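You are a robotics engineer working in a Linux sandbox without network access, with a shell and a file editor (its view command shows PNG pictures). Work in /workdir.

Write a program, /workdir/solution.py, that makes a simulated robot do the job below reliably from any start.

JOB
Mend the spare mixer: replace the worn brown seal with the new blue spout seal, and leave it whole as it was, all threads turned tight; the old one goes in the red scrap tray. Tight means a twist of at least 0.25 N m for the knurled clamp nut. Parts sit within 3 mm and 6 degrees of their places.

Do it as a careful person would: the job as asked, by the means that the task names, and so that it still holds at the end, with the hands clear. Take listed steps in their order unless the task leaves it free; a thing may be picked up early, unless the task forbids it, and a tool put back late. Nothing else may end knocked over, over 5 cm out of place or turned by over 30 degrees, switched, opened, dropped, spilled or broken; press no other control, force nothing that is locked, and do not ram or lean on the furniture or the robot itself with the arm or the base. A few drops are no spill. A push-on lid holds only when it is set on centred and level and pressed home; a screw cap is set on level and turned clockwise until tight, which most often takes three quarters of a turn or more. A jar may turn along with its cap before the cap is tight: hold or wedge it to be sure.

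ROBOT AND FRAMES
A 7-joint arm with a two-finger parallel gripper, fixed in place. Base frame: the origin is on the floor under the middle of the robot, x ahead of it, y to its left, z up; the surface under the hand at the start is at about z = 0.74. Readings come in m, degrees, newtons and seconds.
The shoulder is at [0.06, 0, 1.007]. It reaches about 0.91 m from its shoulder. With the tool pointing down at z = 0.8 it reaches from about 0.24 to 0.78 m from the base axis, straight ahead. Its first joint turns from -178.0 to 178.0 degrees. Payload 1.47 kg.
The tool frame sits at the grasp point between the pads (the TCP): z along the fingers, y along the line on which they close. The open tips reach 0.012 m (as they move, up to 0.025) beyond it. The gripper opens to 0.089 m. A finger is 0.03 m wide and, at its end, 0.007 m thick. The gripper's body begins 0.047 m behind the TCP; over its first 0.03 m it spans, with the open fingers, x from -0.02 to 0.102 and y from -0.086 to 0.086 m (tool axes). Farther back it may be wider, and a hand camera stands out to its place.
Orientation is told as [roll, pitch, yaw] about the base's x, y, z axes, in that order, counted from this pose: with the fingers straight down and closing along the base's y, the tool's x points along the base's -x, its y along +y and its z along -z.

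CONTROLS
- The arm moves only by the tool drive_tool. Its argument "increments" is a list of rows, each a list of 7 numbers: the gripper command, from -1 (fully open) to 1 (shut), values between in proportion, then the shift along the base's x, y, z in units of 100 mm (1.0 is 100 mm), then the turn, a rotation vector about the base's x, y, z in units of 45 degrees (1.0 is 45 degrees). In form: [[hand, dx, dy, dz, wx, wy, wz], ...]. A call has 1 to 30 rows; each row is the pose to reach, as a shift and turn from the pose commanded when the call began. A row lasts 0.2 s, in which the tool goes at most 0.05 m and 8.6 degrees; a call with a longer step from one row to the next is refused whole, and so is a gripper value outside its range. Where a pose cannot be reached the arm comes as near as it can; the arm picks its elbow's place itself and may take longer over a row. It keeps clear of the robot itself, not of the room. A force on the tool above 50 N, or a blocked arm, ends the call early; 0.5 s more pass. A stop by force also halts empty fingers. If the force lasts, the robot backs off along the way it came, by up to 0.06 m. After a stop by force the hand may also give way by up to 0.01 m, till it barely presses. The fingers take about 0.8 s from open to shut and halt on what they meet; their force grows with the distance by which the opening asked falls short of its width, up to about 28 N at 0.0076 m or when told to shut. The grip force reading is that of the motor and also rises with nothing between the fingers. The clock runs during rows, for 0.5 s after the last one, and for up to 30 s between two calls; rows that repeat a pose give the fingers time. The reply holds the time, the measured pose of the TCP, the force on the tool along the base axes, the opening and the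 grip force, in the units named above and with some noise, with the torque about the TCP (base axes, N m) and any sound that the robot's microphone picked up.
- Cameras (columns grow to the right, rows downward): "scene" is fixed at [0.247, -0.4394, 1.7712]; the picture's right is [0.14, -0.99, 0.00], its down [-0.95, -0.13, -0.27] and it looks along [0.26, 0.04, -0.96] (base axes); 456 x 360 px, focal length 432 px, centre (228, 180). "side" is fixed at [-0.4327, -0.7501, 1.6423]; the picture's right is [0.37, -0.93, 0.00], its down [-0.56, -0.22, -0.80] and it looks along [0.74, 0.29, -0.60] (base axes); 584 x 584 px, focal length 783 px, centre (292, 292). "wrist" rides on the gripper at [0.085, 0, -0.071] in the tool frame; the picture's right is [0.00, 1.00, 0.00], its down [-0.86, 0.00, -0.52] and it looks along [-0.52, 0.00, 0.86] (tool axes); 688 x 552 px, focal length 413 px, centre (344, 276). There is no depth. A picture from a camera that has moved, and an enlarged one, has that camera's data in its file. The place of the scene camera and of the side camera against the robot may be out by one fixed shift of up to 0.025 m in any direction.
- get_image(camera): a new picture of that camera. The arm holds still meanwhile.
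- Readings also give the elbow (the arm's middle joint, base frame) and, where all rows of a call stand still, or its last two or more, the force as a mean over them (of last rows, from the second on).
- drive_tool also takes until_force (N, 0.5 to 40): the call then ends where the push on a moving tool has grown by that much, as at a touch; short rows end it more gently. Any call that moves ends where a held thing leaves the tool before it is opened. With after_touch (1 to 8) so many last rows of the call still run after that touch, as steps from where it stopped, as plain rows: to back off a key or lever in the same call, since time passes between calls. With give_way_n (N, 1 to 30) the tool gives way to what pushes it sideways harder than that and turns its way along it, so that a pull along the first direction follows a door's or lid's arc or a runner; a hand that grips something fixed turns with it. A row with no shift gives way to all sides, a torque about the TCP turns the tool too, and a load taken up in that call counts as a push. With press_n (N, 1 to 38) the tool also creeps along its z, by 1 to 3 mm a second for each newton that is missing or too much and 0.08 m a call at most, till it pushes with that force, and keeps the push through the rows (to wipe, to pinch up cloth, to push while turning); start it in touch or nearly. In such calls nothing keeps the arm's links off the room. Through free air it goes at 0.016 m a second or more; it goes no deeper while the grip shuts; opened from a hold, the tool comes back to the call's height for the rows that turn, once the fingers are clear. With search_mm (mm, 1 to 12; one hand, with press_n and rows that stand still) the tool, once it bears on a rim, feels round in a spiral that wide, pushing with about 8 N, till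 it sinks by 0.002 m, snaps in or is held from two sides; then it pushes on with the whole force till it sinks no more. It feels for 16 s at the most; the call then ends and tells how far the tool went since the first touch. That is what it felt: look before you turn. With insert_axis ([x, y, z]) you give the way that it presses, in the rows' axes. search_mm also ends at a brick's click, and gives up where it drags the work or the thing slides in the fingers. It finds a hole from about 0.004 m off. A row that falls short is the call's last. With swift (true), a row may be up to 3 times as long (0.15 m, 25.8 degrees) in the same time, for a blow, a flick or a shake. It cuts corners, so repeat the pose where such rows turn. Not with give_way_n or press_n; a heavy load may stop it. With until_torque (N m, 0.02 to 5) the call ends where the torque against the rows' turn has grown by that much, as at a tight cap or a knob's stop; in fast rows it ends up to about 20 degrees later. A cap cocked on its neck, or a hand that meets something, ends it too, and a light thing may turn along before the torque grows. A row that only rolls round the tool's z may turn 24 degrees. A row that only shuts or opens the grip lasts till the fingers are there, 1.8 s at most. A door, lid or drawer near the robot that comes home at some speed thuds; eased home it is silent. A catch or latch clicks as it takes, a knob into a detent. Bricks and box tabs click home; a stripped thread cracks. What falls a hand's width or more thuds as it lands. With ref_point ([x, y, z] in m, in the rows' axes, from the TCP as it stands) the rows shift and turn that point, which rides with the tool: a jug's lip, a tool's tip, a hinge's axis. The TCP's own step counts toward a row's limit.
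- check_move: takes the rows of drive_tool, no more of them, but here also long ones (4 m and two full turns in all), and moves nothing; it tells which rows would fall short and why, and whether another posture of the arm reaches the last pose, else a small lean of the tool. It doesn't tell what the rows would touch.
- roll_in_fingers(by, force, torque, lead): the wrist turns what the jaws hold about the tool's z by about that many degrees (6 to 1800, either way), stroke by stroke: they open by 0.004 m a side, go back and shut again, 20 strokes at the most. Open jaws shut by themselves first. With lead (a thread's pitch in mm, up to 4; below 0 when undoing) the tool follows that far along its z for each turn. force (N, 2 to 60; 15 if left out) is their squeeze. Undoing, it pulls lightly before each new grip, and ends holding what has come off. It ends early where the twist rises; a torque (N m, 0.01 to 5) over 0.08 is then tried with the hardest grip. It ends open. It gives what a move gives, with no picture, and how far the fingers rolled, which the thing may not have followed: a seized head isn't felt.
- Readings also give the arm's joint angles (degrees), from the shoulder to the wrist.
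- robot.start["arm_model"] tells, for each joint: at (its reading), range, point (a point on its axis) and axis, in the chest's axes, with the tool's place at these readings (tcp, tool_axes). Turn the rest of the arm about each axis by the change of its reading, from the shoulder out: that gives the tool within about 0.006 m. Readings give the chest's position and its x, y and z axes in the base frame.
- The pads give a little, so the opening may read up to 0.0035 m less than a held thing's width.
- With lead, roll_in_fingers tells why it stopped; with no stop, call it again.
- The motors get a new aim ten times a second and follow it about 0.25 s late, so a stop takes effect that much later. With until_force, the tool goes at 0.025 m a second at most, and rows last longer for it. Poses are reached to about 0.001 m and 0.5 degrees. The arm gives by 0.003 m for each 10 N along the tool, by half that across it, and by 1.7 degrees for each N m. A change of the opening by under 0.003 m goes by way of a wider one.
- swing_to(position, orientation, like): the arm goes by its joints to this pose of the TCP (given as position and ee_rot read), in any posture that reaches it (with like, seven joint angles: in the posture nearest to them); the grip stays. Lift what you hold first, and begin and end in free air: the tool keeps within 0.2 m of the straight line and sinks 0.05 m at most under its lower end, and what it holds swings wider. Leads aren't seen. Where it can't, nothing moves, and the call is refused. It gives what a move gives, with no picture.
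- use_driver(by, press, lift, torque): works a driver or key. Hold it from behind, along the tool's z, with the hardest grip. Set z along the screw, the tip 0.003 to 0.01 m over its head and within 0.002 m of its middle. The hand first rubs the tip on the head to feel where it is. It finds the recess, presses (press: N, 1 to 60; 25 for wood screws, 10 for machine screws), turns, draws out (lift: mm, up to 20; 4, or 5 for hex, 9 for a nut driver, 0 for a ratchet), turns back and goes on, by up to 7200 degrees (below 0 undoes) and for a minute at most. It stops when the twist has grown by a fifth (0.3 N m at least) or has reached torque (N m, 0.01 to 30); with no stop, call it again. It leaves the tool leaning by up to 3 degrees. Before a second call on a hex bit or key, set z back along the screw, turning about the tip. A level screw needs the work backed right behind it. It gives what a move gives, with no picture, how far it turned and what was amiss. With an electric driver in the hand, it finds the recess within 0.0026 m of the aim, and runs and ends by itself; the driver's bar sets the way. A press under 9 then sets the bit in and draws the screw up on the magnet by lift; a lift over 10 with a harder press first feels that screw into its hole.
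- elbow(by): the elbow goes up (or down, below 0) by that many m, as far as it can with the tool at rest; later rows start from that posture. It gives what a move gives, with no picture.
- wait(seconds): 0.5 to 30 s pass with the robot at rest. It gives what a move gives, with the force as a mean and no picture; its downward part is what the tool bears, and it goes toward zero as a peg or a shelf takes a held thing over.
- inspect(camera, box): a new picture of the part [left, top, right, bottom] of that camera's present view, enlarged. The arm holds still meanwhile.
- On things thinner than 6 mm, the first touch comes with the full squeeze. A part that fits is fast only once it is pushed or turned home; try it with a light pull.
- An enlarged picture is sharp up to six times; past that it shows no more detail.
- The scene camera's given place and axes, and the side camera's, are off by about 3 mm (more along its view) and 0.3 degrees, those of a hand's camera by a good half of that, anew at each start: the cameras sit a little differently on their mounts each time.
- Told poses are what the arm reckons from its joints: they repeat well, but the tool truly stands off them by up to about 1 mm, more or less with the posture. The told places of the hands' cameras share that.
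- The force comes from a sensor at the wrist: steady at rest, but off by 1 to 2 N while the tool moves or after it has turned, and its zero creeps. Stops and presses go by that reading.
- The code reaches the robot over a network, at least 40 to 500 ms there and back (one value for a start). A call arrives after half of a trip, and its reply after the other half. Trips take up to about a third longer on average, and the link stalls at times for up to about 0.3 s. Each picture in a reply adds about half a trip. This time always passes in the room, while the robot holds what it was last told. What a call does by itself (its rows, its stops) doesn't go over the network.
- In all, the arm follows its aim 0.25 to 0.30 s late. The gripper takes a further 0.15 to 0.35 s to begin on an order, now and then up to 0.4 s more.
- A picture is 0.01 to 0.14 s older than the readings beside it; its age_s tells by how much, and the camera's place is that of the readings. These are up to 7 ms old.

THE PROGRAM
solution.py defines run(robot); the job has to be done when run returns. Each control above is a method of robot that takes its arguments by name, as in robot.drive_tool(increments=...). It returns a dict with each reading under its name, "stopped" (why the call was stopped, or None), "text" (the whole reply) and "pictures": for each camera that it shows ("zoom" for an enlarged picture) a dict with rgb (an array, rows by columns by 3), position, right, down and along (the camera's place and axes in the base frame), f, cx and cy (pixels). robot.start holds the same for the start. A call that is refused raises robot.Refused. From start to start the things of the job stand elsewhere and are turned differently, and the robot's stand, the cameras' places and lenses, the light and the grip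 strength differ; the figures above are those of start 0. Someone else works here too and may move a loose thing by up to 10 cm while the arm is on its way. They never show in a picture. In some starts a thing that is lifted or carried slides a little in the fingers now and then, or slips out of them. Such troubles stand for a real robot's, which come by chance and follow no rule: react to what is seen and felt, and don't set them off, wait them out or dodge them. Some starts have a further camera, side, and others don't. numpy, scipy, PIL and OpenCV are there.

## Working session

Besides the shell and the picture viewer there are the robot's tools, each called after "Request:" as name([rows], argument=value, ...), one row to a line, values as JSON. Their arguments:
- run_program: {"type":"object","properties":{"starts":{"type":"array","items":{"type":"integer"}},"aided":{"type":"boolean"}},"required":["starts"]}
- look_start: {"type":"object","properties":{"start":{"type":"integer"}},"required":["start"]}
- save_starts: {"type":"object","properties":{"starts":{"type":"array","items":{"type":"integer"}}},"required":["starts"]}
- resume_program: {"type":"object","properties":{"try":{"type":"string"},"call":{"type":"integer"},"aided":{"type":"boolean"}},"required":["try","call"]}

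Start 0 reads:
time: 0.0
position: [0.394, -0.0529, 1.1156]
ee_rot: [0.1, 0.0, 0.0]
force: [0.0, 0.0, 0.0]
moment: [0.0, 0.0, 0.0]
finger_gap: 0.0889
finger_force: 0.1
joint angles: [-87.8, -50.2, 45.3, 114.6, 34.1, 103.1, 133.7]
elbow: [0.0899, 0.203, 1.2229]
chest position: [-0.0001, -0.0001, 1.0069]
chest axes: [[1.0, -0.0002, 0.0], [0.0002, 1.0, 0.0], [0.0, 0.0, 1.0]]
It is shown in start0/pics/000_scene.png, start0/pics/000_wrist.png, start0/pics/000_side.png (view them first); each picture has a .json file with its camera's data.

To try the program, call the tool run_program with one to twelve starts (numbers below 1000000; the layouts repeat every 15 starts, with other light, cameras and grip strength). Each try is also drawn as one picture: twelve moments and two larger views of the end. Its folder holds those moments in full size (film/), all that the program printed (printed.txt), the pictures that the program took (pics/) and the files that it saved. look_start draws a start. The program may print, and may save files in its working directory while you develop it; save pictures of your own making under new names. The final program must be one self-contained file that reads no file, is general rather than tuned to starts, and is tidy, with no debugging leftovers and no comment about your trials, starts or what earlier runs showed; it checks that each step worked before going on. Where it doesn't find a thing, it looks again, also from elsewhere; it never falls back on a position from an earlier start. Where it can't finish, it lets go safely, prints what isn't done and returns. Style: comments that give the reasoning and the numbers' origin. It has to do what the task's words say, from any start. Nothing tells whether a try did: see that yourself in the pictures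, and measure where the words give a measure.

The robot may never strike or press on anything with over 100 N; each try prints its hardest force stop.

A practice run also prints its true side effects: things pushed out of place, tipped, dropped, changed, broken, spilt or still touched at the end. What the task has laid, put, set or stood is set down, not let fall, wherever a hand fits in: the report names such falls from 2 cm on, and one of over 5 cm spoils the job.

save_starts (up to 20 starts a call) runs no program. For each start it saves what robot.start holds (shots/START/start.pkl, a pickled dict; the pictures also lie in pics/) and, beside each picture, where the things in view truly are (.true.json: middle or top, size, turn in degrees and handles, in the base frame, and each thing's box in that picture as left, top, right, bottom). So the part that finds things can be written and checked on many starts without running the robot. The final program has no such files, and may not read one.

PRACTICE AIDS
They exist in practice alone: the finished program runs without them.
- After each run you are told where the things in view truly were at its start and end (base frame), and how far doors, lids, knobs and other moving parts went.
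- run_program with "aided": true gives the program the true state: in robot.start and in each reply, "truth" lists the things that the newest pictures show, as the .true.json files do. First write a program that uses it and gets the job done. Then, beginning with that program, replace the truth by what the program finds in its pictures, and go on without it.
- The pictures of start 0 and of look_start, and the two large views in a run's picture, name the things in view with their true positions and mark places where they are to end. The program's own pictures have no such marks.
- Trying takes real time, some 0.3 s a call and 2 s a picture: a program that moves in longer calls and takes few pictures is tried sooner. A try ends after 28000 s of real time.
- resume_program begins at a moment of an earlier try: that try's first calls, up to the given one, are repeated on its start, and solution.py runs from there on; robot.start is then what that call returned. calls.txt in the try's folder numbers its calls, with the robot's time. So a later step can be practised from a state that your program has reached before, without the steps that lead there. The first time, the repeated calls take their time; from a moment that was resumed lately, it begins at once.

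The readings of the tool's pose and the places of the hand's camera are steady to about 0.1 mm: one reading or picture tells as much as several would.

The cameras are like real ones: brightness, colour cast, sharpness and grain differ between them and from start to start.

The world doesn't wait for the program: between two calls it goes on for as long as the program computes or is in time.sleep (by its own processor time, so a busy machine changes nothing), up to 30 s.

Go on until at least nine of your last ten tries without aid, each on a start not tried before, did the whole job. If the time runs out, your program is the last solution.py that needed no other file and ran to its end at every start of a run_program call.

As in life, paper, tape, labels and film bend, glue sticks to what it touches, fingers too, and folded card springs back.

```bash
cd /workdir; ls -laR . | head -50; cat start0/pics/*.json; nproc; free -g
```

```text
.:
total 16
drwxr-xr-x  4 agent agent 4096 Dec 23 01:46 .
drwxr-xr-x 22 root  root  4096 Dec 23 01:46 ..
drwxr-xr-x  2 agent agent 4096 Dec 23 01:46 pics
drwxr-xr-x  3 agent agent 4096 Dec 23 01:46 start0

./pics:
total 8
drwxr-xr-x 2 agent agent 4096 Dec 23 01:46 .
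drwxr-xr-x 4 agent agent 4096 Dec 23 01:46 ..

./start0:
total 12
drwxr-xr-x 3 agent agent 4096 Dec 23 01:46 .
drwxr-xr-x 4 agent agent 4096 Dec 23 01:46 ..
drwxr-xr-x 2 agent agent 4096 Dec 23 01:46 pics

./start0/pics:
total 1100
drwxr-xr-x 2 agent agent   4096 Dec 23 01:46 .
drwxr-xr-x 3 agent agent   4096 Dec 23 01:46 ..
-rw-r--r-- 1 agent agent    197 Jan  1  1970 000_scene.json
-rw-r--r-- 1 agent agent 201795 Jan  1  1970 000_scene.png
-rw-r--r-- 1 agent agent    199 Jan  1  1970 000_side.json
-rw-r--r-- 1 agent agent 434810 Jan  1  1970 000_side.png
-rw-r--r-- 1 agent agent    192 Jan  1  1970 000_wrist.json
-rw-r--r-- 1 agent agent 460927 Jan  1  1970 000_wrist.png
{"position": [0.247, -0.4394, 1.7712], "right": [0.1374, -0.9905, 0.0], "down": [-0.955, -0.1325, -0.2652], "along": [0.2627, 0.0364, -0.9642], "f": 432.2, "cx": 228.0, "cy": 180.0, "age_s": 0.124}{"position": [-0.4327, -0.7501, 1.6423], "right": [0.366, -0.9306, 0.0], "down": [-0.5582, -0.2196, -0.8001], "along": [0.7446, 0.2928, -0.5999], "f": 782.7, "cx": 292.0, "cy": 292.0, "age_s": 0.095}{"position": [0.3096, -0.0532, 1.1873], "right": [0.0, 1.0, 0.0035], "down": [0.8568, -0.0018, 0.5156], "along": [0.5156, 0.003, -0.8568], "f": 413.4, "cx": 344.0, "cy": 276.0, "age_s": 0.112}2
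               total        used        free      shared  buff/cache   available
Mem:               3           0           3           0           0           3
Swap:              0           0           0
```

View /workdir/start0/pics/000_scene.png

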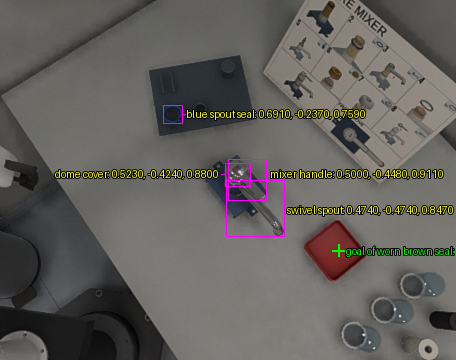

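View /workdir/start0/pics/000_wrist.png

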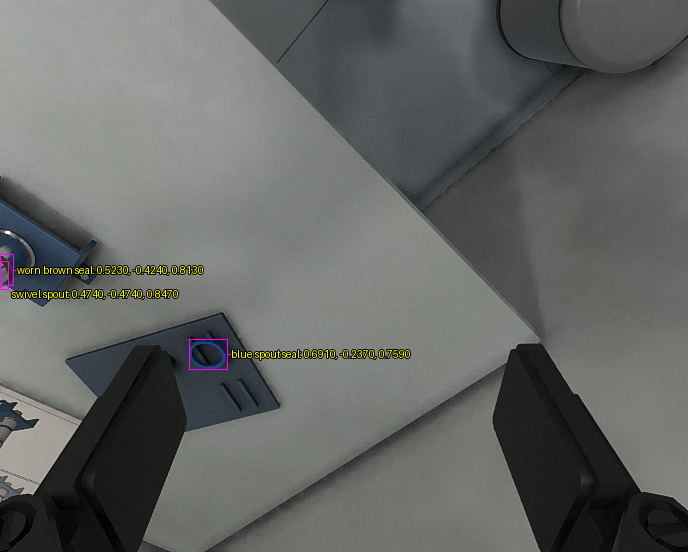

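View /workdir/start0/pics/000_side.png

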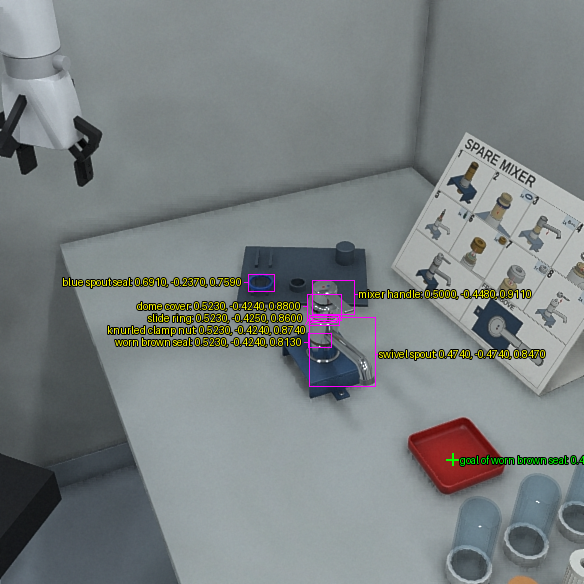

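Request:
save_starts(starts=[0,1,2,3,4,5,6,7,8,9,10,11,12,13,14,15,16,17,18,19])

```text
shots/0: start.pkl, pics/000_scene.true.json, pics/000_wrist.true.json, pics/000_side.true.json
shots/1: start.pkl, pics/000_scene.true.json, pics/000_wrist.true.json, pics/000_side.true.json
shots/2: start.pkl, pics/000_scene.true.json, pics/000_wrist.true.json, pics/000_side.true.json
shots/3: start.pkl, pics/000_scene.true.json, pics/000_wrist.true.json, pics/000_side.true.json
shots/4: start.pkl, pics/000_scene.true.json, pics/000_wrist.true.json, pics/000_side.true.json
shots/5: start.pkl, pics/000_scene.true.json, pics/000_wrist.true.json, pics/000_side.true.json
shots/6: start.pkl, pics/000_scene.true.json, pics/000_wrist.true.json, pics/000_side.true.json
shots/7: start.pkl, pics/000_scene.true.json, pics/000_wrist.true.json, pics/000_side.true.json
shots/8: start.pkl, pics/000_scene.true.json, pics/000_wrist.true.json, pics/000_side.true.json
shots/9: start.pkl, pics/000_scene.true.json, pics/000_wrist.true.json, pics/000_side.true.json
shots/10: start.pkl, pics/000_scene.true.json, pics/000_wrist.true.json, pics/000_side.true.json
shots/11: start.pkl, pics/000_scene.true.json, pics/000_wrist.true.json, pics/000_side.true.json
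shots/12: start.pkl, pics/000_scene.true.json, pics/000_wrist.true.json, pics/000_side.true.json
shots/13: start.pkl, pics/000_scene.true.json, pics/000_wrist.true.json, pics/000_side.true.json
shots/14: start.pkl, pics/000_scene.true.json, pics/000_wrist.true.json, pics/000_side.true.json
shots/15: start.pkl, pics/000_scene.true.json, pics/000_wrist.true.json, pics/000_side.true.json
shots/16: start.pkl, pics/000_scene.true.json, pics/000_wrist.true.json, pics/000_side.true.json
shots/17: start.pkl, pics/000_scene.true.json, pics/000_wrist.true.json, pics/000_side.true.json
shots/18: start.pkl, pics/000_scene.true.json, pics/000_wrist.true.json, pics/000_side.true.json
shots/19: start.pkl, pics/000_scene.true.json, pics/000_wrist.true.json, pics/000_side.true.json
```

```bash
cd /workdir; ls -R shots | head -60; for f in shots/0/pics/*true.json; do echo $f; cat $f; echo; done
```

```text
shots:
0
1
10
11
12
13
14
15
16
17
18
19
2
3
4
5
6
7
8
9

shots/0:
pics
start.pkl

shots/0/pics:
000_scene.json
000_scene.png
000_scene.true.json
000_side.json
000_side.png
000_side.true.json
000_wrist.json
000_wrist.png
000_wrist.true.json

shots/1:
pics
start.pkl

shots/1/pics:
000_scene.json
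000_scene.png
000_scene.true.json
000_side.json
000_side.png
000_side.true.json
000_wrist.json
000_wrist.png
000_wrist.true.json

shots/10:
pics
start.pkl

shots/10/pics:
000_scene.json
000_scene.png
000_scene.true.json
shots/0/pics/000_scene.true.json
{"time_s": 0.0, "things": [{"name": "blue spout seal", "centre": [0.691, -0.237, 0.759], "size": [0.05, 0.05, 0.006], "yaw": -161.0, "tilt": 0, "foot_top_z": [0.756, 0.762], "box": [163, 105, 182, 123]}, {"name": "swivel spout", "centre": [0.474, -0.474, 0.847], "size": [0.049, 0.189, 0.064], "yaw": -45.0, "tilt": 1, "foot_top_z": [0.814, 0.88], "box": [226, 180, 284, 236]}, {"name": "slide ring", "centre": [0.523, -0.425, 0.86], "size": [0.049, 0.049, 0.005], "yaw": -45.0, "tilt": 0, "foot_top_z": [0.857, 0.862]}, {"name": "knurled clamp nut", "centre": [0.523, -0.424, 0.874], "size": [0.048, 0.048, 0.023], "yaw": -45.0, "tilt": 0, "foot_top_z": [0.862, 0.885]}, {"name": "dome cover", "centre": [0.523, -0.424, 0.88], "size": [0.055, 0.055, 0.024], "yaw": -45.0, "tilt": 0, "foot_top_z": [0.868, 0.892], "box": [225, 163, 250, 186]}, {"name": "mixer handle", "centre": [0.5, -0.448, 0.911], "size": [0.04, 0.106, 0.034], "yaw": -45.0, "tilt": 0, "foot_top_z": [0.894, 0.928], "box": [228, 159, 266, 200]}, {"name": "worn brown seal", "centre": [0.523, -0.424, 0.813], "size": [0.05, 0.05, 0.006], "yaw": -45.0, "tilt": 0, "foot_top_z": [0.81, 0.816]}, {"name": "mixer scrap", "top": [0.403, -0.679, 0.744], "size": [0.104, 0.104], "yaw": -135.0}]}
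shots/0/pics/000_side.true.json
{"time_s": 0.0, "things": [{"name": "blue spout seal", "centre": [0.691, -0.237, 0.759], "size": [0.05, 0.05, 0.006], "yaw": -161.0, "tilt": 0, "foot_top_z": [0.756, 0.762], "box": [248, 274, 274, 291]}, {"name": "swivel spout", "centre": [0.474, -0.474, 0.847], "size": [0.049, 0.189, 0.064], "yaw": -45.0, "tilt": 1, "foot_top_z": [0.814, 0.88], "box": [309, 317, 375, 386]}, {"name": "slide ring", "centre": [0.523, -0.425, 0.86], "size": [0.049, 0.049, 0.005], "yaw": -45.0, "tilt": 0, "foot_top_z": [0.857, 0.862], "box": [309, 315, 339, 325]}, {"name": "knurled clamp nut", "centre": [0.523, -0.424, 0.874], "size": [0.048, 0.048, 0.023], "yaw": -45.0, "tilt": 0, "foot_top_z": [0.862, 0.885], "box": [312, 317, 337, 322]}, {"name": "dome cover", "centre": [0.523, -0.424, 0.88], "size": [0.055, 0.055, 0.024], "yaw": -45.0, "tilt": 0, "foot_top_z": [0.868, 0.892], "box": [307, 294, 341, 320]}, {"name": "mixer handle", "centre": [0.5, -0.448, 0.911], "size": [0.04, 0.106, 0.034], "yaw": -45.0, "tilt": 0, "foot_top_z": [0.894, 0.928], "box": [312, 280, 354, 314]}, {"name": "worn brown seal", "centre": [0.523, -0.424, 0.813], "size": [0.05, 0.05, 0.006], "yaw": -45.0, "tilt": 0, "foot_top_z": [0.81, 0.816], "box": [308, 333, 331, 347]}, {"name": "mixer scrap", "top": [0.403, -0.679, 0.744], "size": [0.104, 0.104], "yaw": -135.0}]}
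shots/0/pics/000_wrist.true.json
{"time_s": 0.0, "things": [{"name": "blue spout seal", "centre": [0.691, -0.237, 0.759], "size": [0.05, 0.05, 0.006], "yaw": -161.0, "tilt": 0, "foot_top_z": [0.756, 0.762], "box": [189, 339, 227, 369]}, {"name": "swivel spout", "centre": [0.474, -0.474, 0.847], "size": [0.049, 0.189, 0.064], "yaw": -45.0, "tilt": 1, "foot_top_z": [0.814, 0.88], "box": [0, 261, 8, 289]}, {"name": "slide ring", "centre": [0.523, -0.425, 0.86], "size": [0.049, 0.049, 0.005], "yaw": -45.0, "tilt": 0, "foot_top_z": [0.857, 0.862]}, {"name": "knurled clamp nut", "centre": [0.523, -0.424, 0.874], "size": [0.048, 0.048, 0.023], "yaw": -45.0, "tilt": 0, "foot_top_z": [0.862, 0.885]}, {"name": "dome cover", "centre": [0.523, -0.424, 0.88], "size": [0.055, 0.055, 0.024], "yaw": -45.0, "tilt": 0, "foot_top_z": [0.868, 0.892]}, {"name": "mixer handle", "centre": [0.5, -0.448, 0.911], "size": [0.04, 0.106, 0.034], "yaw": -45.0, "tilt": 0, "foot_top_z": [0.894, 0.928]}, {"name": "worn brown seal", "centre": [0.523, -0.424, 0.813], "size": [0.05, 0.05, 0.006], "yaw": -45.0, "tilt": 0, "foot_top_z": [0.81, 0.816], "box": [0, 254, 13, 285]}, {"name": "mixer scrap", "top": [0.403, -0.679, 0.744], "size": [0.104, 0.104], "yaw": -135.0}]}
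```

```bash
cd /workdir; cat > summ.py <<'E'
import json,glob,pickle,numpy as np
from PIL import Image
for s in range(20):
    d=pickle.load(open(f'shots/{s}/start.pkl','rb'))
    t=json.load(open(f'shots/{s}/pics/000_scene.true.json'))['things']
    print(s,d['position'],d['ee_rot'],list(d['pictures']),[ (k,np.round(v['position'],2).tolist(),v['rgb'].shape[:2],v['f']) for k,v in d['pictures'].items()])
    for x in t:
        c=x.get('centre',x.get('top'))
        print('    ',x['name'],c,x['size'],x['yaw'],x.get('foot_top_z'),'r=%.2f'%np.hypot(c[0],c[1]))
d=pickle.load(open(f'shots/0/start.pkl','rb'))
for k,v in d.items():
    if k!='pictures': print(k,v)
ims=[Image.open(f'shots/{s}/pics/000_scene.png') for s in range(20)]
W=Image.new('RGB',(456*4,360*4))
for i,m in enumerate(ims[:16]): W.paste(m.resize((456,360)),(456*(i%4),360*(i//4)))
W.save('pics/scenes.png')
E
python3 summ.py
```

```text
0 [0.394, -0.0529, 1.1156] [0.1, 0.0, 0.0] ['scene', 'wrist', 'side'] [('scene', [0.25, -0.44, 1.77], (360, 456), 432.2), ('wrist', [0.31, -0.05, 1.19], (552, 688), 413.4), ('side', [-0.43, -0.75, 1.64], (584, 584), 782.7)]
     blue spout seal [0.691, -0.237, 0.759] [0.05, 0.05, 0.006] -161.0 [0.756, 0.762] r=0.73
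     swivel spout [0.474, -0.474, 0.847] [0.049, 0.189, 0.064] -45.0 [0.814, 0.88] r=0.67
     slide ring [0.523, -0.425, 0.86] [0.049, 0.049, 0.005] -45.0 [0.857, 0.862] r=0.67
     knurled clamp nut [0.523, -0.424, 0.874] [0.048, 0.048, 0.023] -45.0 [0.862, 0.885] r=0.67
     dome cover [0.523, -0.424, 0.88] [0.055, 0.055, 0.024] -45.0 [0.868, 0.892] r=0.67
     mixer handle [0.5, -0.448, 0.911] [0.04, 0.106, 0.034] -45.0 [0.894, 0.928] r=0.67
     worn brown seal [0.523, -0.424, 0.813] [0.05, 0.05, 0.006] -45.0 [0.81, 0.816] r=0.67
     mixer scrap [0.403, -0.679, 0.744] [0.104, 0.104] -135.0 None r=0.79
1 [0.3074, 0.3452, 1.1675] [-0.1, -0.1, 0.0] ['scene', 'wrist', 'side'] [('scene', [0.2, 0.5, 1.75], (360, 456), 429.8), ('wrist', [0.22, 0.35, 1.24], (552, 688), 413.4), ('side', [0.61, -0.1, 1.81], (584, 584), 802.3)]
     blue spout seal [0.154, 0.779, 0.759] [0.05, 0.05, 0.006] -16.0 [0.756, 0.762] r=0.79
     swivel spout [0.297, 0.58, 0.847] [0.049, 0.189, 0.064] 45.0 [0.814, 0.88] r=0.65
     slide ring [0.248, 0.629, 0.86] [0.049, 0.049, 0.005] 45.0 [0.857, 0.862] r=0.68
     dome cover [0.247, 0.629, 0.88] [0.055, 0.055, 0.024] 45.0 [0.868, 0.892] r=0.68
     mixer handle [0.271, 0.606, 0.911] [0.04, 0.106, 0.034] 45.0 [0.894, 0.928] r=0.66
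     worn brown seal [0.248, 0.629, 0.813] [0.05, 0.05, 0.006] 45.0 [0.81, 0.816] r=0.68
     mixer scrap [0.502, 0.509, 0.744] [0.104, 0.104] -45.0 None r=0.71
     filter housing [0.559, 0.325, 0.805] [0.058, 0.058, 0.129] -45.0 [0.74, 0.869] r=0.65
2 [0.3794, -0.2646, 1.1475] [-0.1, -0.1, 0.1] ['scene', 'wrist', 'side'] [('scene', [0.43, 0.12, 1.82], (360, 456), 432.8), ('wrist', [0.29, -0.26, 1.22], (552, 688), 413.4), ('side', [0.53, -0.6, 1.56], (584, 584), 664.4)]
     blue spout seal [0.636, 0.338, 0.759] [0.05, 0.05, 0.006] -121.0 [0.756, 0.762] r=0.72
     swivel spout [0.67, 0.05, 0.847] [0.049, 0.189, 0.064] 0.0 [0.814, 0.88] r=0.67
     slide ring [0.67, 0.12, 0.86] [0.049, 0.049, 0.005] 0.0 [0.857, 0.862] r=0.68
     knurled clamp nut [0.67, 0.12, 0.874] [0.048, 0.048, 0.023] 0.0 [0.862, 0.885] r=0.68
     dome cover [0.67, 0.12, 0.88] [0.055, 0.055, 0.024] 0.0 [0.868, 0.892] r=0.68
     mixer handle [0.67, 0.087, 0.911] [0.04, 0.106, 0.034] 0.0 [0.894, 0.928] r=0.68
     worn brown seal [0.67, 0.12, 0.813] [0.05, 0.05, 0.006] 0.0 [0.81, 0.816] r=0.68
     mixer scrap [0.765, -0.145, 0.744] [0.104, 0.104] -90.0 None r=0.78
3 [0.1889, 0.3088, 1.1276] [0.0, 0.0, -0.1] ['scene', 'wrist', 'side'] [('scene', [0.36, 0.32, 1.76], (360, 456), 483.3), ('wrist', [0.1, 0.31, 1.2], (552, 688), 413.4), ('side', [0.76, -0.05, 1.56], (584, 584), 622.8)]
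     blue spout seal [0.345, 0.595, 0.759] [0.05, 0.05, 0.006] -11.0 [0.756, 0.762] r=0.69
     swivel spout [0.509, 0.438, 0.847] [0.049, 0.189, 0.064] 45.0 [0.814, 0.88] r=0.67
     slide ring [0.46, 0.488, 0.86] [0.049, 0.049, 0.005] 45.0 [0.857, 0.862] r=0.67
     knurled clamp nut [0.46, 0.488, 0.874] [0.048, 0.048, 0.023] 45.0 [0.862, 0.885] r=0.67
     dome cover [0.46, 0.488, 0.88] [0.055, 0.055, 0.024] 45.0 [0.868, 0.892] r=0.67
     mixer handle [0.483, 0.465, 0.911] [0.04, 0.106, 0.034] 45.0 [0.894, 0.928] r=0.67
     worn brown seal [0.46, 0.488, 0.813] [0.05, 0.05, 0.006] 45.0 [0.81, 0.816] r=0.67
     mixer scrap [0.714, 0.368, 0.744] [0.104, 0.104] -45.0 None r=0.80
4 [0.1906, 0.3599, 1.1587] [-0.1, 0.0, 0.1] ['scene', 'wrist', 'side'] [('scene', [0.32, 0.63, 1.77], (360, 456), 461.4), ('wrist', [0.11, 0.36, 1.23], (552, 688), 413.4), ('side', [0.55, 0.04, 1.6], (584, 584), 584.9)]
     blue spout seal [0.176, 0.66, 0.759] [0.05, 0.05, 0.006] -12.0 [0.756, 0.762] r=0.68
     swivel spout [0.368, 0.509, 0.847] [0.049, 0.189, 0.064] 45.0 [0.814, 0.88] r=0.63
     slide ring [0.319, 0.558, 0.86] [0.049, 0.049, 0.005] 45.0 [0.857, 0.862] r=0.64
     dome cover [0.318, 0.559, 0.88] [0.055, 0.055, 0.024] 45.0 [0.868, 0.892] r=0.64
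     mixer handle [0.342, 0.535, 0.911] [0.04, 0.106, 0.034] 45.0 [0.894, 0.928] r=0.63
     worn brown seal [0.318, 0.559, 0.813] [0.05, 0.05, 0.006] 45.0 [0.81, 0.816] r=0.64
     mixer scrap [0.573, 0.438, 0.744] [0.104, 0.104] -45.0 None r=0.72
5 [0.3764, -0.233, 1.081] [0.0, 0.0, 0.1] ['scene', 'wrist', 'side'] [('scene', [0.2, -0.53, 1.75], (360, 456), 463.9), ('wrist', [0.29, -0.23, 1.15], (552, 688), 413.4), ('side', [-0.58, -0.48, 2.13], (584, 584), 802.3)]
     blue spout seal [0.641, -0.25, 0.759] [0.05, 0.05, 0.006] -163.0 [0.756, 0.762] r=0.69
     swivel spout [0.509, -0.509, 0.847] [0.049, 0.189, 0.064] -45.0 [0.814, 0.88] r=0.72
     slide ring [0.558, -0.46, 0.86] [0.049, 0.049, 0.005] -45.0 [0.857, 0.862] r=0.72
     knurled clamp nut [0.559, -0.46, 0.874] [0.048, 0.048, 0.023] -45.0 [0.862, 0.885] r=0.72
     dome cover [0.559, -0.46, 0.88] [0.055, 0.055, 0.024] -45.0 [0.868, 0.892] r=0.72
     mixer handle [0.535, -0.483, 0.911] [0.04, 0.106, 0.034] -45.0 [0.894, 0.928] r=0.72
     worn brown seal [0.558, -0.46, 0.813] [0.05, 0.05, 0.006] -45.0 [0.81, 0.816] r=0.72
     mixer scrap [0.455, -0.605, 0.744] [0.104, 0.104] 169.0 None r=0.76
6 [0.1826, 0.4295, 1.1054] [0.0, 0.0, 0.0] ['scene', 'wrist', 'side'] [('scene', [0.26, 0.21, 2.13], (360, 456), 494.5), ('wrist', [0.1, 0.43, 1.18], (552, 688), 413.4), ('side', [0.21, -0.27, 1.38], (584, 584), 664.0)]
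     blue spout seal [0.604, 0.617, 0.759] [0.05, 0.05, 0.006] -88.0 [0.756, 0.762] r=0.86
     swivel spout [0.57, 0.35, 0.847] [0.049, 0.189, 0.064] 0.0 [0.814, 0.88] r=0.67
     slide ring [0.57, 0.42, 0.86] [0.049, 0.049, 0.005] 0.0 [0.857, 0.862] r=0.71
     knurled clamp nut [0.57, 0.42, 0.874] [0.048, 0.048, 0.023] 0.0 [0.862, 0.885] r=0.71
     dome cover [0.57, 0.42, 0.88] [0.055, 0.055, 0.024] 0.0 [0.868, 0.892] r=0.71
     mixer handle [0.57, 0.387, 0.911] [0.04, 0.106, 0.034] 0.0 [0.894, 0.928] r=0.69
     worn brown seal [0.57, 0.42, 0.813] [0.05, 0.05, 0.006] 0.0 [0.81, 0.816] r=0.71
     mixer scrap [0.609, 0.275, 0.744] [0.104, 0.104] -140.0 None r=0.67
7 [0.3728, 0.3458, 1.1641] [0.0, 0.0, -0.1] ['scene', 'wrist', 'side'] [('scene', [0.3, 0.39, 1.74], (360, 456), 429.2), ('wrist', [0.29, 0.35, 1.24], (552, 688), 413.4), ('side', [0.79, -0.22, 1.73], (584, 584), 802.3)]
     blue spout seal [0.218, 0.591, 0.759] [0.05, 0.05, 0.006] -13.0 [0.756, 0.762] r=0.63
     swivel spout [0.439, 0.509, 0.847] [0.049, 0.189, 0.064] 45.0 [0.814, 0.88] r=0.67
     slide ring [0.389, 0.558, 0.86] [0.049, 0.049, 0.005] 45.0 [0.857, 0.862] r=0.68
     dome cover [0.389, 0.559, 0.88] [0.055, 0.055, 0.024] 45.0 [0.868, 0.892] r=0.68
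     mixer handle [0.412, 0.535, 0.911] [0.04, 0.106, 0.034] 45.0 [0.894, 0.928] r=0.68
     worn brown seal [0.389, 0.559, 0.813] [0.05, 0.05, 0.006] 45.0 [0.81, 0.816] r=0.68
     mixer scrap [0.518, 0.463, 0.744] [0.104, 0.104] 74.0 None r=0.69
8 [0.391, 0.0018, 1.1691] [0.0, 0.0, -0.1] ['scene', 'wrist', 'side'] [('scene', [0.24, -0.23, 1.73], (360, 456), 494.5), ('wrist', [0.31, 0.0, 1.24], (552, 688), 413.4), ('side', [-0.45, -0.24, 1.59], (584, 584), 802.3)]
     blue spout seal [0.703, -0.092, 0.759] [0.05, 0.05, 0.006] -109.0 [0.756, 0.762] r=0.71
     swivel spout [0.58, -0.297, 0.847] [0.049, 0.189, 0.064] -45.0 [0.814, 0.88] r=0.65
     slide ring [0.629, -0.248, 0.86] [0.049, 0.049, 0.005] -45.0 [0.857, 0.862] r=0.68
     knurled clamp nut [0.629, -0.248, 0.874] [0.048, 0.048, 0.023] -45.0 [0.862, 0.885] r=0.68
     dome cover [0.629, -0.248, 0.88] [0.055, 0.055, 0.024] -45.0 [0.868, 0.892] r=0.68
     mixer handle [0.606, -0.271, 0.911] [0.04, 0.106, 0.034] -45.0 [0.894, 0.928] r=0.66
     worn brown seal [0.629, -0.248, 0.813] [0.05, 0.05, 0.006] -45.0 [0.81, 0.816] r=0.68
     mixer scrap [0.509, -0.502, 0.744] [0.104, 0.104] -135.0 None r=0.71
9 [0.3914, -0.0208, 1.0794] [0.0, 0.0, -0.1] ['scene', 'wrist', 'side'] [('scene', [0.42, -0.05, 1.79], (360, 456), 494.5), ('wrist', [0.31, -0.02, 1.15], (552, 688), 413.4), ('side', [-0.22, -0.55, 1.81], (584, 584), 802.3)]
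     blue spout seal [0.805, -0.108, 0.759] [0.05, 0.05, 0.006] -145.0 [0.756, 0.762] r=0.81
     swivel spout [0.58, -0.297, 0.847] [0.049, 0.189, 0.064] -45.0 [0.814, 0.88] r=0.65
     slide ring [0.629, -0.248, 0.86] [0.049, 0.049, 0.005] -45.0 [0.857, 0.862] r=0.68
     knurled clamp nut [0.629, -0.247, 0.874] [0.048, 0.048, 0.023] -45.0 [0.862, 0.885] r=0.68
     dome cover [0.629, -0.247, 0.88] [0.055, 0.055, 0.024] -45.0 [0.868, 0.892] r=0.68
     mixer handle [0.606, -0.271, 0.911] [0.04, 0.106, 0.034] -45.0 [0.894, 0.928] r=0.66
     worn brown seal [0.629, -0.248, 0.813] [0.05, 0.05, 0.006] -45.0 [0.81, 0.816] r=0.68
     mixer scrap [0.552, -0.387, 0.744] [0.104, 0.104] 64.0 None r=0.67
10 [0.4737, 0.2465, 1.1357] [0.0, 0.0, 0.1] ['scene', 'wrist', 'side'] [('scene', [0.51, -0.03, 1.71], (360, 456), 456.0), ('wrist', [0.39, 0.25, 1.21], (552, 688), 413.4), ('side', [0.02, -0.5, 1.63], (584, 584), 802.3)]
     blue spout seal [0.578, 0.425, 0.759] [0.05, 0.05, 0.006] -114.0 [0.756, 0.762] r=0.72
     swivel spout [0.62, 0.1, 0.847] [0.049, 0.189, 0.064] 0.0 [0.814, 0.88] r=0.63
     slide ring [0.62, 0.17, 0.86] [0.049, 0.049, 0.005] 0.0 [0.857, 0.862] r=0.64
     dome cover [0.62, 0.17, 0.88] [0.055, 0.055, 0.024] 0.0 [0.868, 0.892] r=0.64
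     mixer handle [0.62, 0.137, 0.911] [0.04, 0.106, 0.034] 0.0 [0.894, 0.928] r=0.63
     worn brown seal [0.62, 0.17, 0.813] [0.05, 0.05, 0.006] 0.0 [0.81, 0.816] r=0.64
     mixer scrap [0.696, 0.026, 0.744] [0.104, 0.104] -81.0 None r=0.70
11 [0.2272, -0.3819, 1.1269] [0.0, 0.0, 0.0] ['scene', 'wrist', 'side'] [('scene', [0.23, -0.34, 1.75], (360, 456), 494.5), ('wrist', [0.14, -0.38, 1.2], (552, 688), 413.4), ('side', [0.68, 0.25, 1.64], (584, 584), 563.5)]
     blue spout seal [0.722, -0.099, 0.759] [0.05, 0.05, 0.006] -116.0 [0.756, 0.762] r=0.73
     swivel spout [0.65, -0.297, 0.847] [0.049, 0.189, 0.064] -45.0 [0.814, 0.88] r=0.71
     slide ring [0.7, -0.248, 0.86] [0.049, 0.049, 0.005] -45.0 [0.857, 0.862] r=0.74
     knurled clamp nut [0.7, -0.248, 0.874] [0.048, 0.048, 0.023] -45.0 [0.862, 0.885] r=0.74
     dome cover [0.7, -0.248, 0.88] [0.055, 0.055, 0.024] -45.0 [0.868, 0.892] r=0.74
     mixer handle [0.677, -0.271, 0.911] [0.04, 0.106, 0.034] -45.0 [0.894, 0.928] r=0.73
     worn brown seal [0.7, -0.248, 0.813] [0.05, 0.05, 0.006] -45.0 [0.81, 0.816] r=0.74
     mixer scrap [0.596, -0.369, 0.744] [0.104, 0.104] 7.0 None r=0.70
     filter housing [0.396, -0.559, 0.805] [0.058, 0.058, 0.129] -135.0 [0.74, 0.869] r=0.69
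     orange ceramic cartridge [0.329, -0.626, 0.788] [0.04, 0.04, 0.096] -135.0 [0.74, 0.836] r=0.71
12 [0.4256, 0.2611, 1.1384] [0.0, 0.0, 0.1] ['scene', 'wrist', 'side'] [('scene', [0.1, 0.6, 1.71], (360, 456), 486.3), ('wrist', [0.34, 0.26, 1.21], (552, 688), 413.4), ('side', [0.72, -0.08, 1.4], (584, 584), 737.1)]
     blue spout seal [0.272, 0.616, 0.759] [0.05, 0.05, 0.006] -12.0 [0.756, 0.762] r=0.67
     swivel spout [0.439, 0.509, 0.847] [0.049, 0.189, 0.064] 45.0 [0.814, 0.88] r=0.67
     slide ring [0.389, 0.558, 0.86] [0.049, 0.049, 0.005] 45.0 [0.857, 0.862] r=0.68
     knurled clamp nut [0.389, 0.559, 0.874] [0.048, 0.048, 0.023] 45.0 [0.862, 0.885] r=0.68
     dome cover [0.389, 0.559, 0.88] [0.055, 0.055, 0.024] 45.0 [0.868, 0.892] r=0.68
     mixer handle [0.412, 0.535, 0.911] [0.04, 0.106, 0.034] 45.0 [0.894, 0.928] r=0.68
     worn brown seal [0.389, 0.559, 0.813] [0.05, 0.05, 0.006] 45.0 [0.81, 0.816] r=0.68
     mixer scrap [0.479, 0.438, 0.744] [0.104, 0.104] -61.0 None r=0.65
     red scrap tray [0.479, 0.438, 0.751] [0.11, 0.11, 0.022] -61.0 [0.74, 0.762] r=0.65
     filter housing [0.7, 0.255, 0.805] [0.058, 0.058, 0.129] -45.0 [0.74, 0.869] r=0.74
13 [0.3779, 0.1029, 1.1631] [0.0, 0.0, 0.1] ['scene', 'wrist', 'side'] [('scene', [0.47, 0.22, 1.76], (360, 456), 335.7), ('wrist', [0.29, 0.1, 1.23], (552, 688), 413.4), ('side', [0.13, -0.62, 1.82], (584, 584), 802.3)]
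     blue spout seal [0.591, 0.275, 0.759] [0.05, 0.05, 0.006] -97.0 [0.756, 0.762] r=0.65
     swivel spout [0.67, 0.0, 0.847] [0.049, 0.189, 0.064] 0.0 [0.814, 0.88] r=0.67
     slide ring [0.67, 0.07, 0.86] [0.049, 0.049, 0.005] 0.0 [0.857, 0.862] r=0.67
     dome cover [0.67, 0.07, 0.88] [0.055, 0.055, 0.024] 0.0 [0.868, 0.892] r=0.67
     mixer handle [0.67, 0.037, 0.911] [0.04, 0.106, 0.034] 0.0 [0.894, 0.928] r=0.67
     worn brown seal [0.67, 0.07, 0.813] [0.05, 0.05, 0.006] 0.0 [0.81, 0.816] r=0.67
     mixer scrap [0.765, -0.195, 0.744] [0.104, 0.104] -90.0 None r=0.79
14 [0.1702, 0.3884, 1.1162] [0.0, 0.0, 0.0] ['scene', 'wrist', 'side'] [('scene', [0.34, 0.33, 1.8], (360, 456), 494.5), ('wrist', [0.08, 0.39, 1.19], (552, 688), 413.4), ('side', [0.65, -0.3, 1.41], (584, 584), 607.4)]
     blue spout seal [0.252, 0.506, 0.759] [0.05, 0.05, 0.006] -39.0 [0.756, 0.762] r=0.57
     swivel spout [0.509, 0.438, 0.847] [0.049, 0.189, 0.064] 45.0 [0.814, 0.88] r=0.67
     slide ring [0.46, 0.488, 0.86] [0.049, 0.049, 0.005] 45.0 [0.857, 0.862] r=0.67
     knurled clamp nut [0.46, 0.488, 0.874] [0.048, 0.048, 0.023] 45.0 [0.862, 0.885] r=0.67
     dome cover [0.46, 0.488, 0.88] [0.055, 0.055, 0.024] 45.0 [0.868, 0.892] r=0.67
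     mixer handle [0.483, 0.465, 0.911] [0.04, 0.106, 0.034] 45.0 [0.894, 0.928] r=0.67
     worn brown seal [0.46, 0.488, 0.813] [0.05, 0.05, 0.006] 45.0 [0.81, 0.816] r=0.67
     mixer scrap [0.714, 0.368, 0.744] [0.104, 0.104] -45.0 None r=0.80
     mixer parts board [0.266, 0.6, 0.762] [0.19, 0.25, 0.044] -39.0 [0.74, 0.784] r=0.66
15 [0.1562, -0.4974, 1.1244] [0.0, 0.0, 0.0] ['scene', 'wrist', 'side'] [('scene', [0.44, -0.41, 1.79], (360, 456), 386.0), ('wrist', [0.07, -0.5, 1.2], (552, 688), 413.4), ('side', [0.44, 0.16, 1.52], (584, 584), 585.1)]
     blue spout seal [0.691, -0.237, 0.759] [0.05, 0.05, 0.006] -161.0 [0.756, 0.762] r=0.73
     swivel spout [0.474, -0.474, 0.847] [0.049, 0.189, 0.064] -45.0 [0.814, 0.88] r=0.67
     slide ring [0.523, -0.425, 0.86] [0.049, 0.049, 0.005] -45.0 [0.857, 0.862] r=0.67
     knurled clamp nut [0.523, -0.424, 0.874] [0.048, 0.048, 0.023] -45.0 [0.862, 0.885] r=0.67
     dome cover [0.523, -0.424, 0.88] [0.055, 0.055, 0.024] -45.0 [0.868, 0.892] r=0.67
     mixer handle [0.5, -0.448, 0.911] [0.04, 0.106, 0.034] -45.0 [0.894, 0.928] r=0.67
     worn brown seal [0.523, -0.424, 0.813] [0.05, 0.05, 0.006] -45.0 [0.81, 0.816] r=0.67
     mixer scrap [0.403, -0.679, 0.744] [0.104, 0.104] -135.0 None r=0.79
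     filter housing [0.219, -0.735, 0.805] [0.058, 0.058, 0.129] -135.0 [0.74, 0.869] r=0.77
16 [0.0209, 0.3556, 1.0833] [0.0, 0.0, 0.0] ['scene', 'wrist', 'side'] [('scene', [0.33, 0.34, 1.76], (360, 456), 494.5), ('wrist', [-0.06, 0.36, 1.16], (552, 688), 413.4), ('side', [0.26, -0.14, 1.41], (584, 584), 679.8)]
     blue spout seal [0.154, 0.779, 0.759] [0.05, 0.05, 0.006] -16.0 [0.756, 0.762] r=0.79
     swivel spout [0.297, 0.58, 0.847] [0.049, 0.189, 0.064] 45.0 [0.814, 0.88] r=0.65
     slide ring [0.248, 0.629, 0.86] [0.049, 0.049, 0.005] 45.0 [0.857, 0.862] r=0.68
     knurled clamp nut [0.247, 0.629, 0.874] [0.048, 0.048, 0.023] 45.0 [0.862, 0.885] r=0.68
     dome cover [0.247, 0.629, 0.88] [0.055, 0.055, 0.024] 45.0 [0.868, 0.892] r=0.68
     mixer handle [0.271, 0.606, 0.911] [0.04, 0.106, 0.034] 45.0 [0.894, 0.928] r=0.66
     worn brown seal [0.248, 0.629, 0.813] [0.05, 0.05, 0.006] 45.0 [0.81, 0.816] r=0.68
     mixer scrap [0.502, 0.509, 0.744] [0.104, 0.104] -45.0 None r=0.71
17 [0.3849, 0.2679, 1.1657] [0.0, 0.0, 0.1] ['scene', 'wrist', 'side'] [('scene', [0.5, -0.1, 1.75], (360, 456), 417.2), ('wrist', [0.3, 0.27, 1.24], (552, 688), 413.4), ('side', [0.42, -0.78, 1.7], (584, 584), 802.3)]
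     blue spout seal [0.636, 0.338, 0.759] [0.05, 0.05, 0.006] -121.0 [0.756, 0.762] r=0.72
     swivel spout [0.67, 0.05, 0.847] [0.049, 0.189, 0.064] 0.0 [0.814, 0.88] r=0.67
     slide ring [0.67, 0.12, 0.86] [0.049, 0.049, 0.005] 0.0 [0.857, 0.862] r=0.68
     knurled clamp nut [0.67, 0.12, 0.874] [0.048, 0.048, 0.023] 0.0 [0.862, 0.885] r=0.68
     dome cover [0.67, 0.12, 0.88] [0.055, 0.055, 0.024] 0.0 [0.868, 0.892] r=0.68
     mixer handle [0.67, 0.087, 0.911] [0.04, 0.106, 0.034] 0.0 [0.894, 0.928] r=0.68
     worn brown seal [0.67, 0.12, 0.813] [0.05, 0.05, 0.006] 0.0 [0.81, 0.816] r=0.68
     mixer scrap [0.765, -0.145, 0.744] [0.104, 0.104] -90.0 None r=0.78
18 [0.3488, 0.4044, 1.1011] [0.0, 0.0, 0.0] ['scene', 'wrist', 'side'] [('scene', [0.43, 0.22, 1.73], (360, 456), 494.5), ('wrist', [0.26, 0.4, 1.17], (552, 688), 413.4), ('side', [0.85, -0.42, 1.65], (584, 584), 802.3)]
     blue spout seal [0.345, 0.595, 0.759] [0.05, 0.05, 0.006] -11.0 [0.756, 0.762] r=0.69
     swivel spout [0.509, 0.438, 0.847] [0.049, 0.189, 0.064] 45.0 [0.814, 0.88] r=0.67
     slide ring [0.46, 0.488, 0.86] [0.049, 0.049, 0.005] 45.0 [0.857, 0.862] r=0.67
     knurled clamp nut [0.46, 0.488, 0.874] [0.048, 0.048, 0.023] 45.0 [0.862, 0.885] r=0.67
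     dome cover [0.46, 0.488, 0.88] [0.055, 0.055, 0.024] 45.0 [0.868, 0.892] r=0.67
     mixer handle [0.483, 0.465, 0.911] [0.04, 0.106, 0.034] 45.0 [0.894, 0.928] r=0.67
     worn brown seal [0.46, 0.488, 0.813] [0.05, 0.05, 0.006] 45.0 [0.81, 0.816] r=0.67
     mixer scrap [0.714, 0.368, 0.744] [0.104, 0.104] -45.0 None r=0.80
19 [0.4072, 0.3064, 1.1191] [0.0, 0.1, -0.1] ['scene', 'wrist', 'side'] [('scene', [0.32, 0.29, 1.75], (360, 456), 483.5), ('wrist', [0.32, 0.31, 1.19], (552, 688), 413.4), ('side', [0.82, -0.26, 1.7], (584, 584), 802.3)]
     blue spout seal [0.176, 0.66, 0.759] [0.05, 0.05, 0.006] -12.0 [0.756, 0.762] r=0.68
     swivel spout [0.368, 0.509, 0.847] [0.049, 0.189, 0.064] 45.0 [0.814, 0.88] r=0.63
     slide ring [0.319, 0.558, 0.86] [0.049, 0.049, 0.005] 45.0 [0.857, 0.862] r=0.64
     dome cover [0.318, 0.559, 0.88] [0.055, 0.055, 0.024] 45.0 [0.868, 0.892] r=0.64
     mixer handle [0.342, 0.535, 0.911] [0.04, 0.106, 0.034] 45.0 [0.894, 0.928] r=0.63
     worn brown seal [0.318, 0.559, 0.813] [0.05, 0.05, 0.006] 45.0 [0.81, 0.816] r=0.64
     mixer scrap [0.573, 0.438, 0.744] [0.104, 0.104] -45.0 None r=0.72
     filter housing [0.629, 0.255, 0.805] [0.058, 0.058, 0.129] -45.0 [0.74, 0.869] r=0.68
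     filter housing [0.693, 0.318, 0.805] [0.058, 0.058, 0.129] -45.0 [0.74, 0.869] r=0.76
     red scrap tray [0.573, 0.438, 0.751] [0.11, 0.11, 0.022] -45.0 [0.74, 0.762] r=0.72
stopped None
text time: 0.0
position: [0.394, -0.0529, 1.1156]
ee_rot: [0.1, 0.0, 0.0]
force: [0.0, 0.0, 0.0]
moment: [0.0, 0.0, 0.0]
finger_gap: 0.0889
finger_force: 0.1
joint angles: [-87.8, -50.2, 45.3, 114.6, 34.1, 103.1, 133.7]
elbow: [0.0899, 0.203, 1.2229]
chest position: [-0.0001, -0.0001, 1.0069]
chest axes: [[1.0, -0.0002, 0.0], [0.0002, 1.0, 0.0], [0.0, 0.0, 1.0]]
time 0.0
position [0.394, -0.0529, 1.1156]
ee_rot [0.1, 0.0, 0.0]
force [0.0, 0.0, 0.0]
moment [0.0, 0.0, 0.0]
finger_gap 0.0889
finger_force 0.1
joint angles [-87.8, -50.2, 45.3, 114.6, 34.1, 103.1, 133.7]
elbow [0.0899, 0.203, 1.2229]
chest position [-0.0001, -0.0001, 1.0069]
chest axes [[1.0, -0.0002, 0.0], [0.0002, 1.0, 0.0], [0.0, 0.0, 1.0]]
arm_model {'at': [-87.81, -50.18, 45.26, 114.61, 34.11, 103.06, 133.73], 'range': [[-175.0, 175.0], [-116.0, 118.0], [-175.0, 175.0], [-3.0, 181.0], [-175.0, 175.0], [-95.0, 178.0], [-175.0, 175.0]], 'point': [[0.06, 0.0, 0.0], [0.06, 0.0, 0.0], [0.0514, 0.2249, 0.1876], [0.0896, 0.2027, 0.216], [0.3416, 0.0018, 0.3556], [0.3416, 0.0018, 0.3556], [0.3941, -0.0529, 0.2585]], 'axis': [[0.0, 0.0, 1.0], [0.9993, 0.0383, 0.0], [-0.0294, 0.7675, 0.6404], [0.6859, 0.4815, -0.5456], [0.6733, -0.7044, 0.2248], [0.7227, 0.6912, 0.001], [0.0, 0.0015, -1.0]], 'slides': [False, False, False, False, False, False, False], 'tcp': [0.3941, -0.0527, 0.1087], 'tool_axes': [[-1.0, 0.0, 0.0], [0.0, 1.0, 0.0015], [0.0, 0.0015, -1.0]]}
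```

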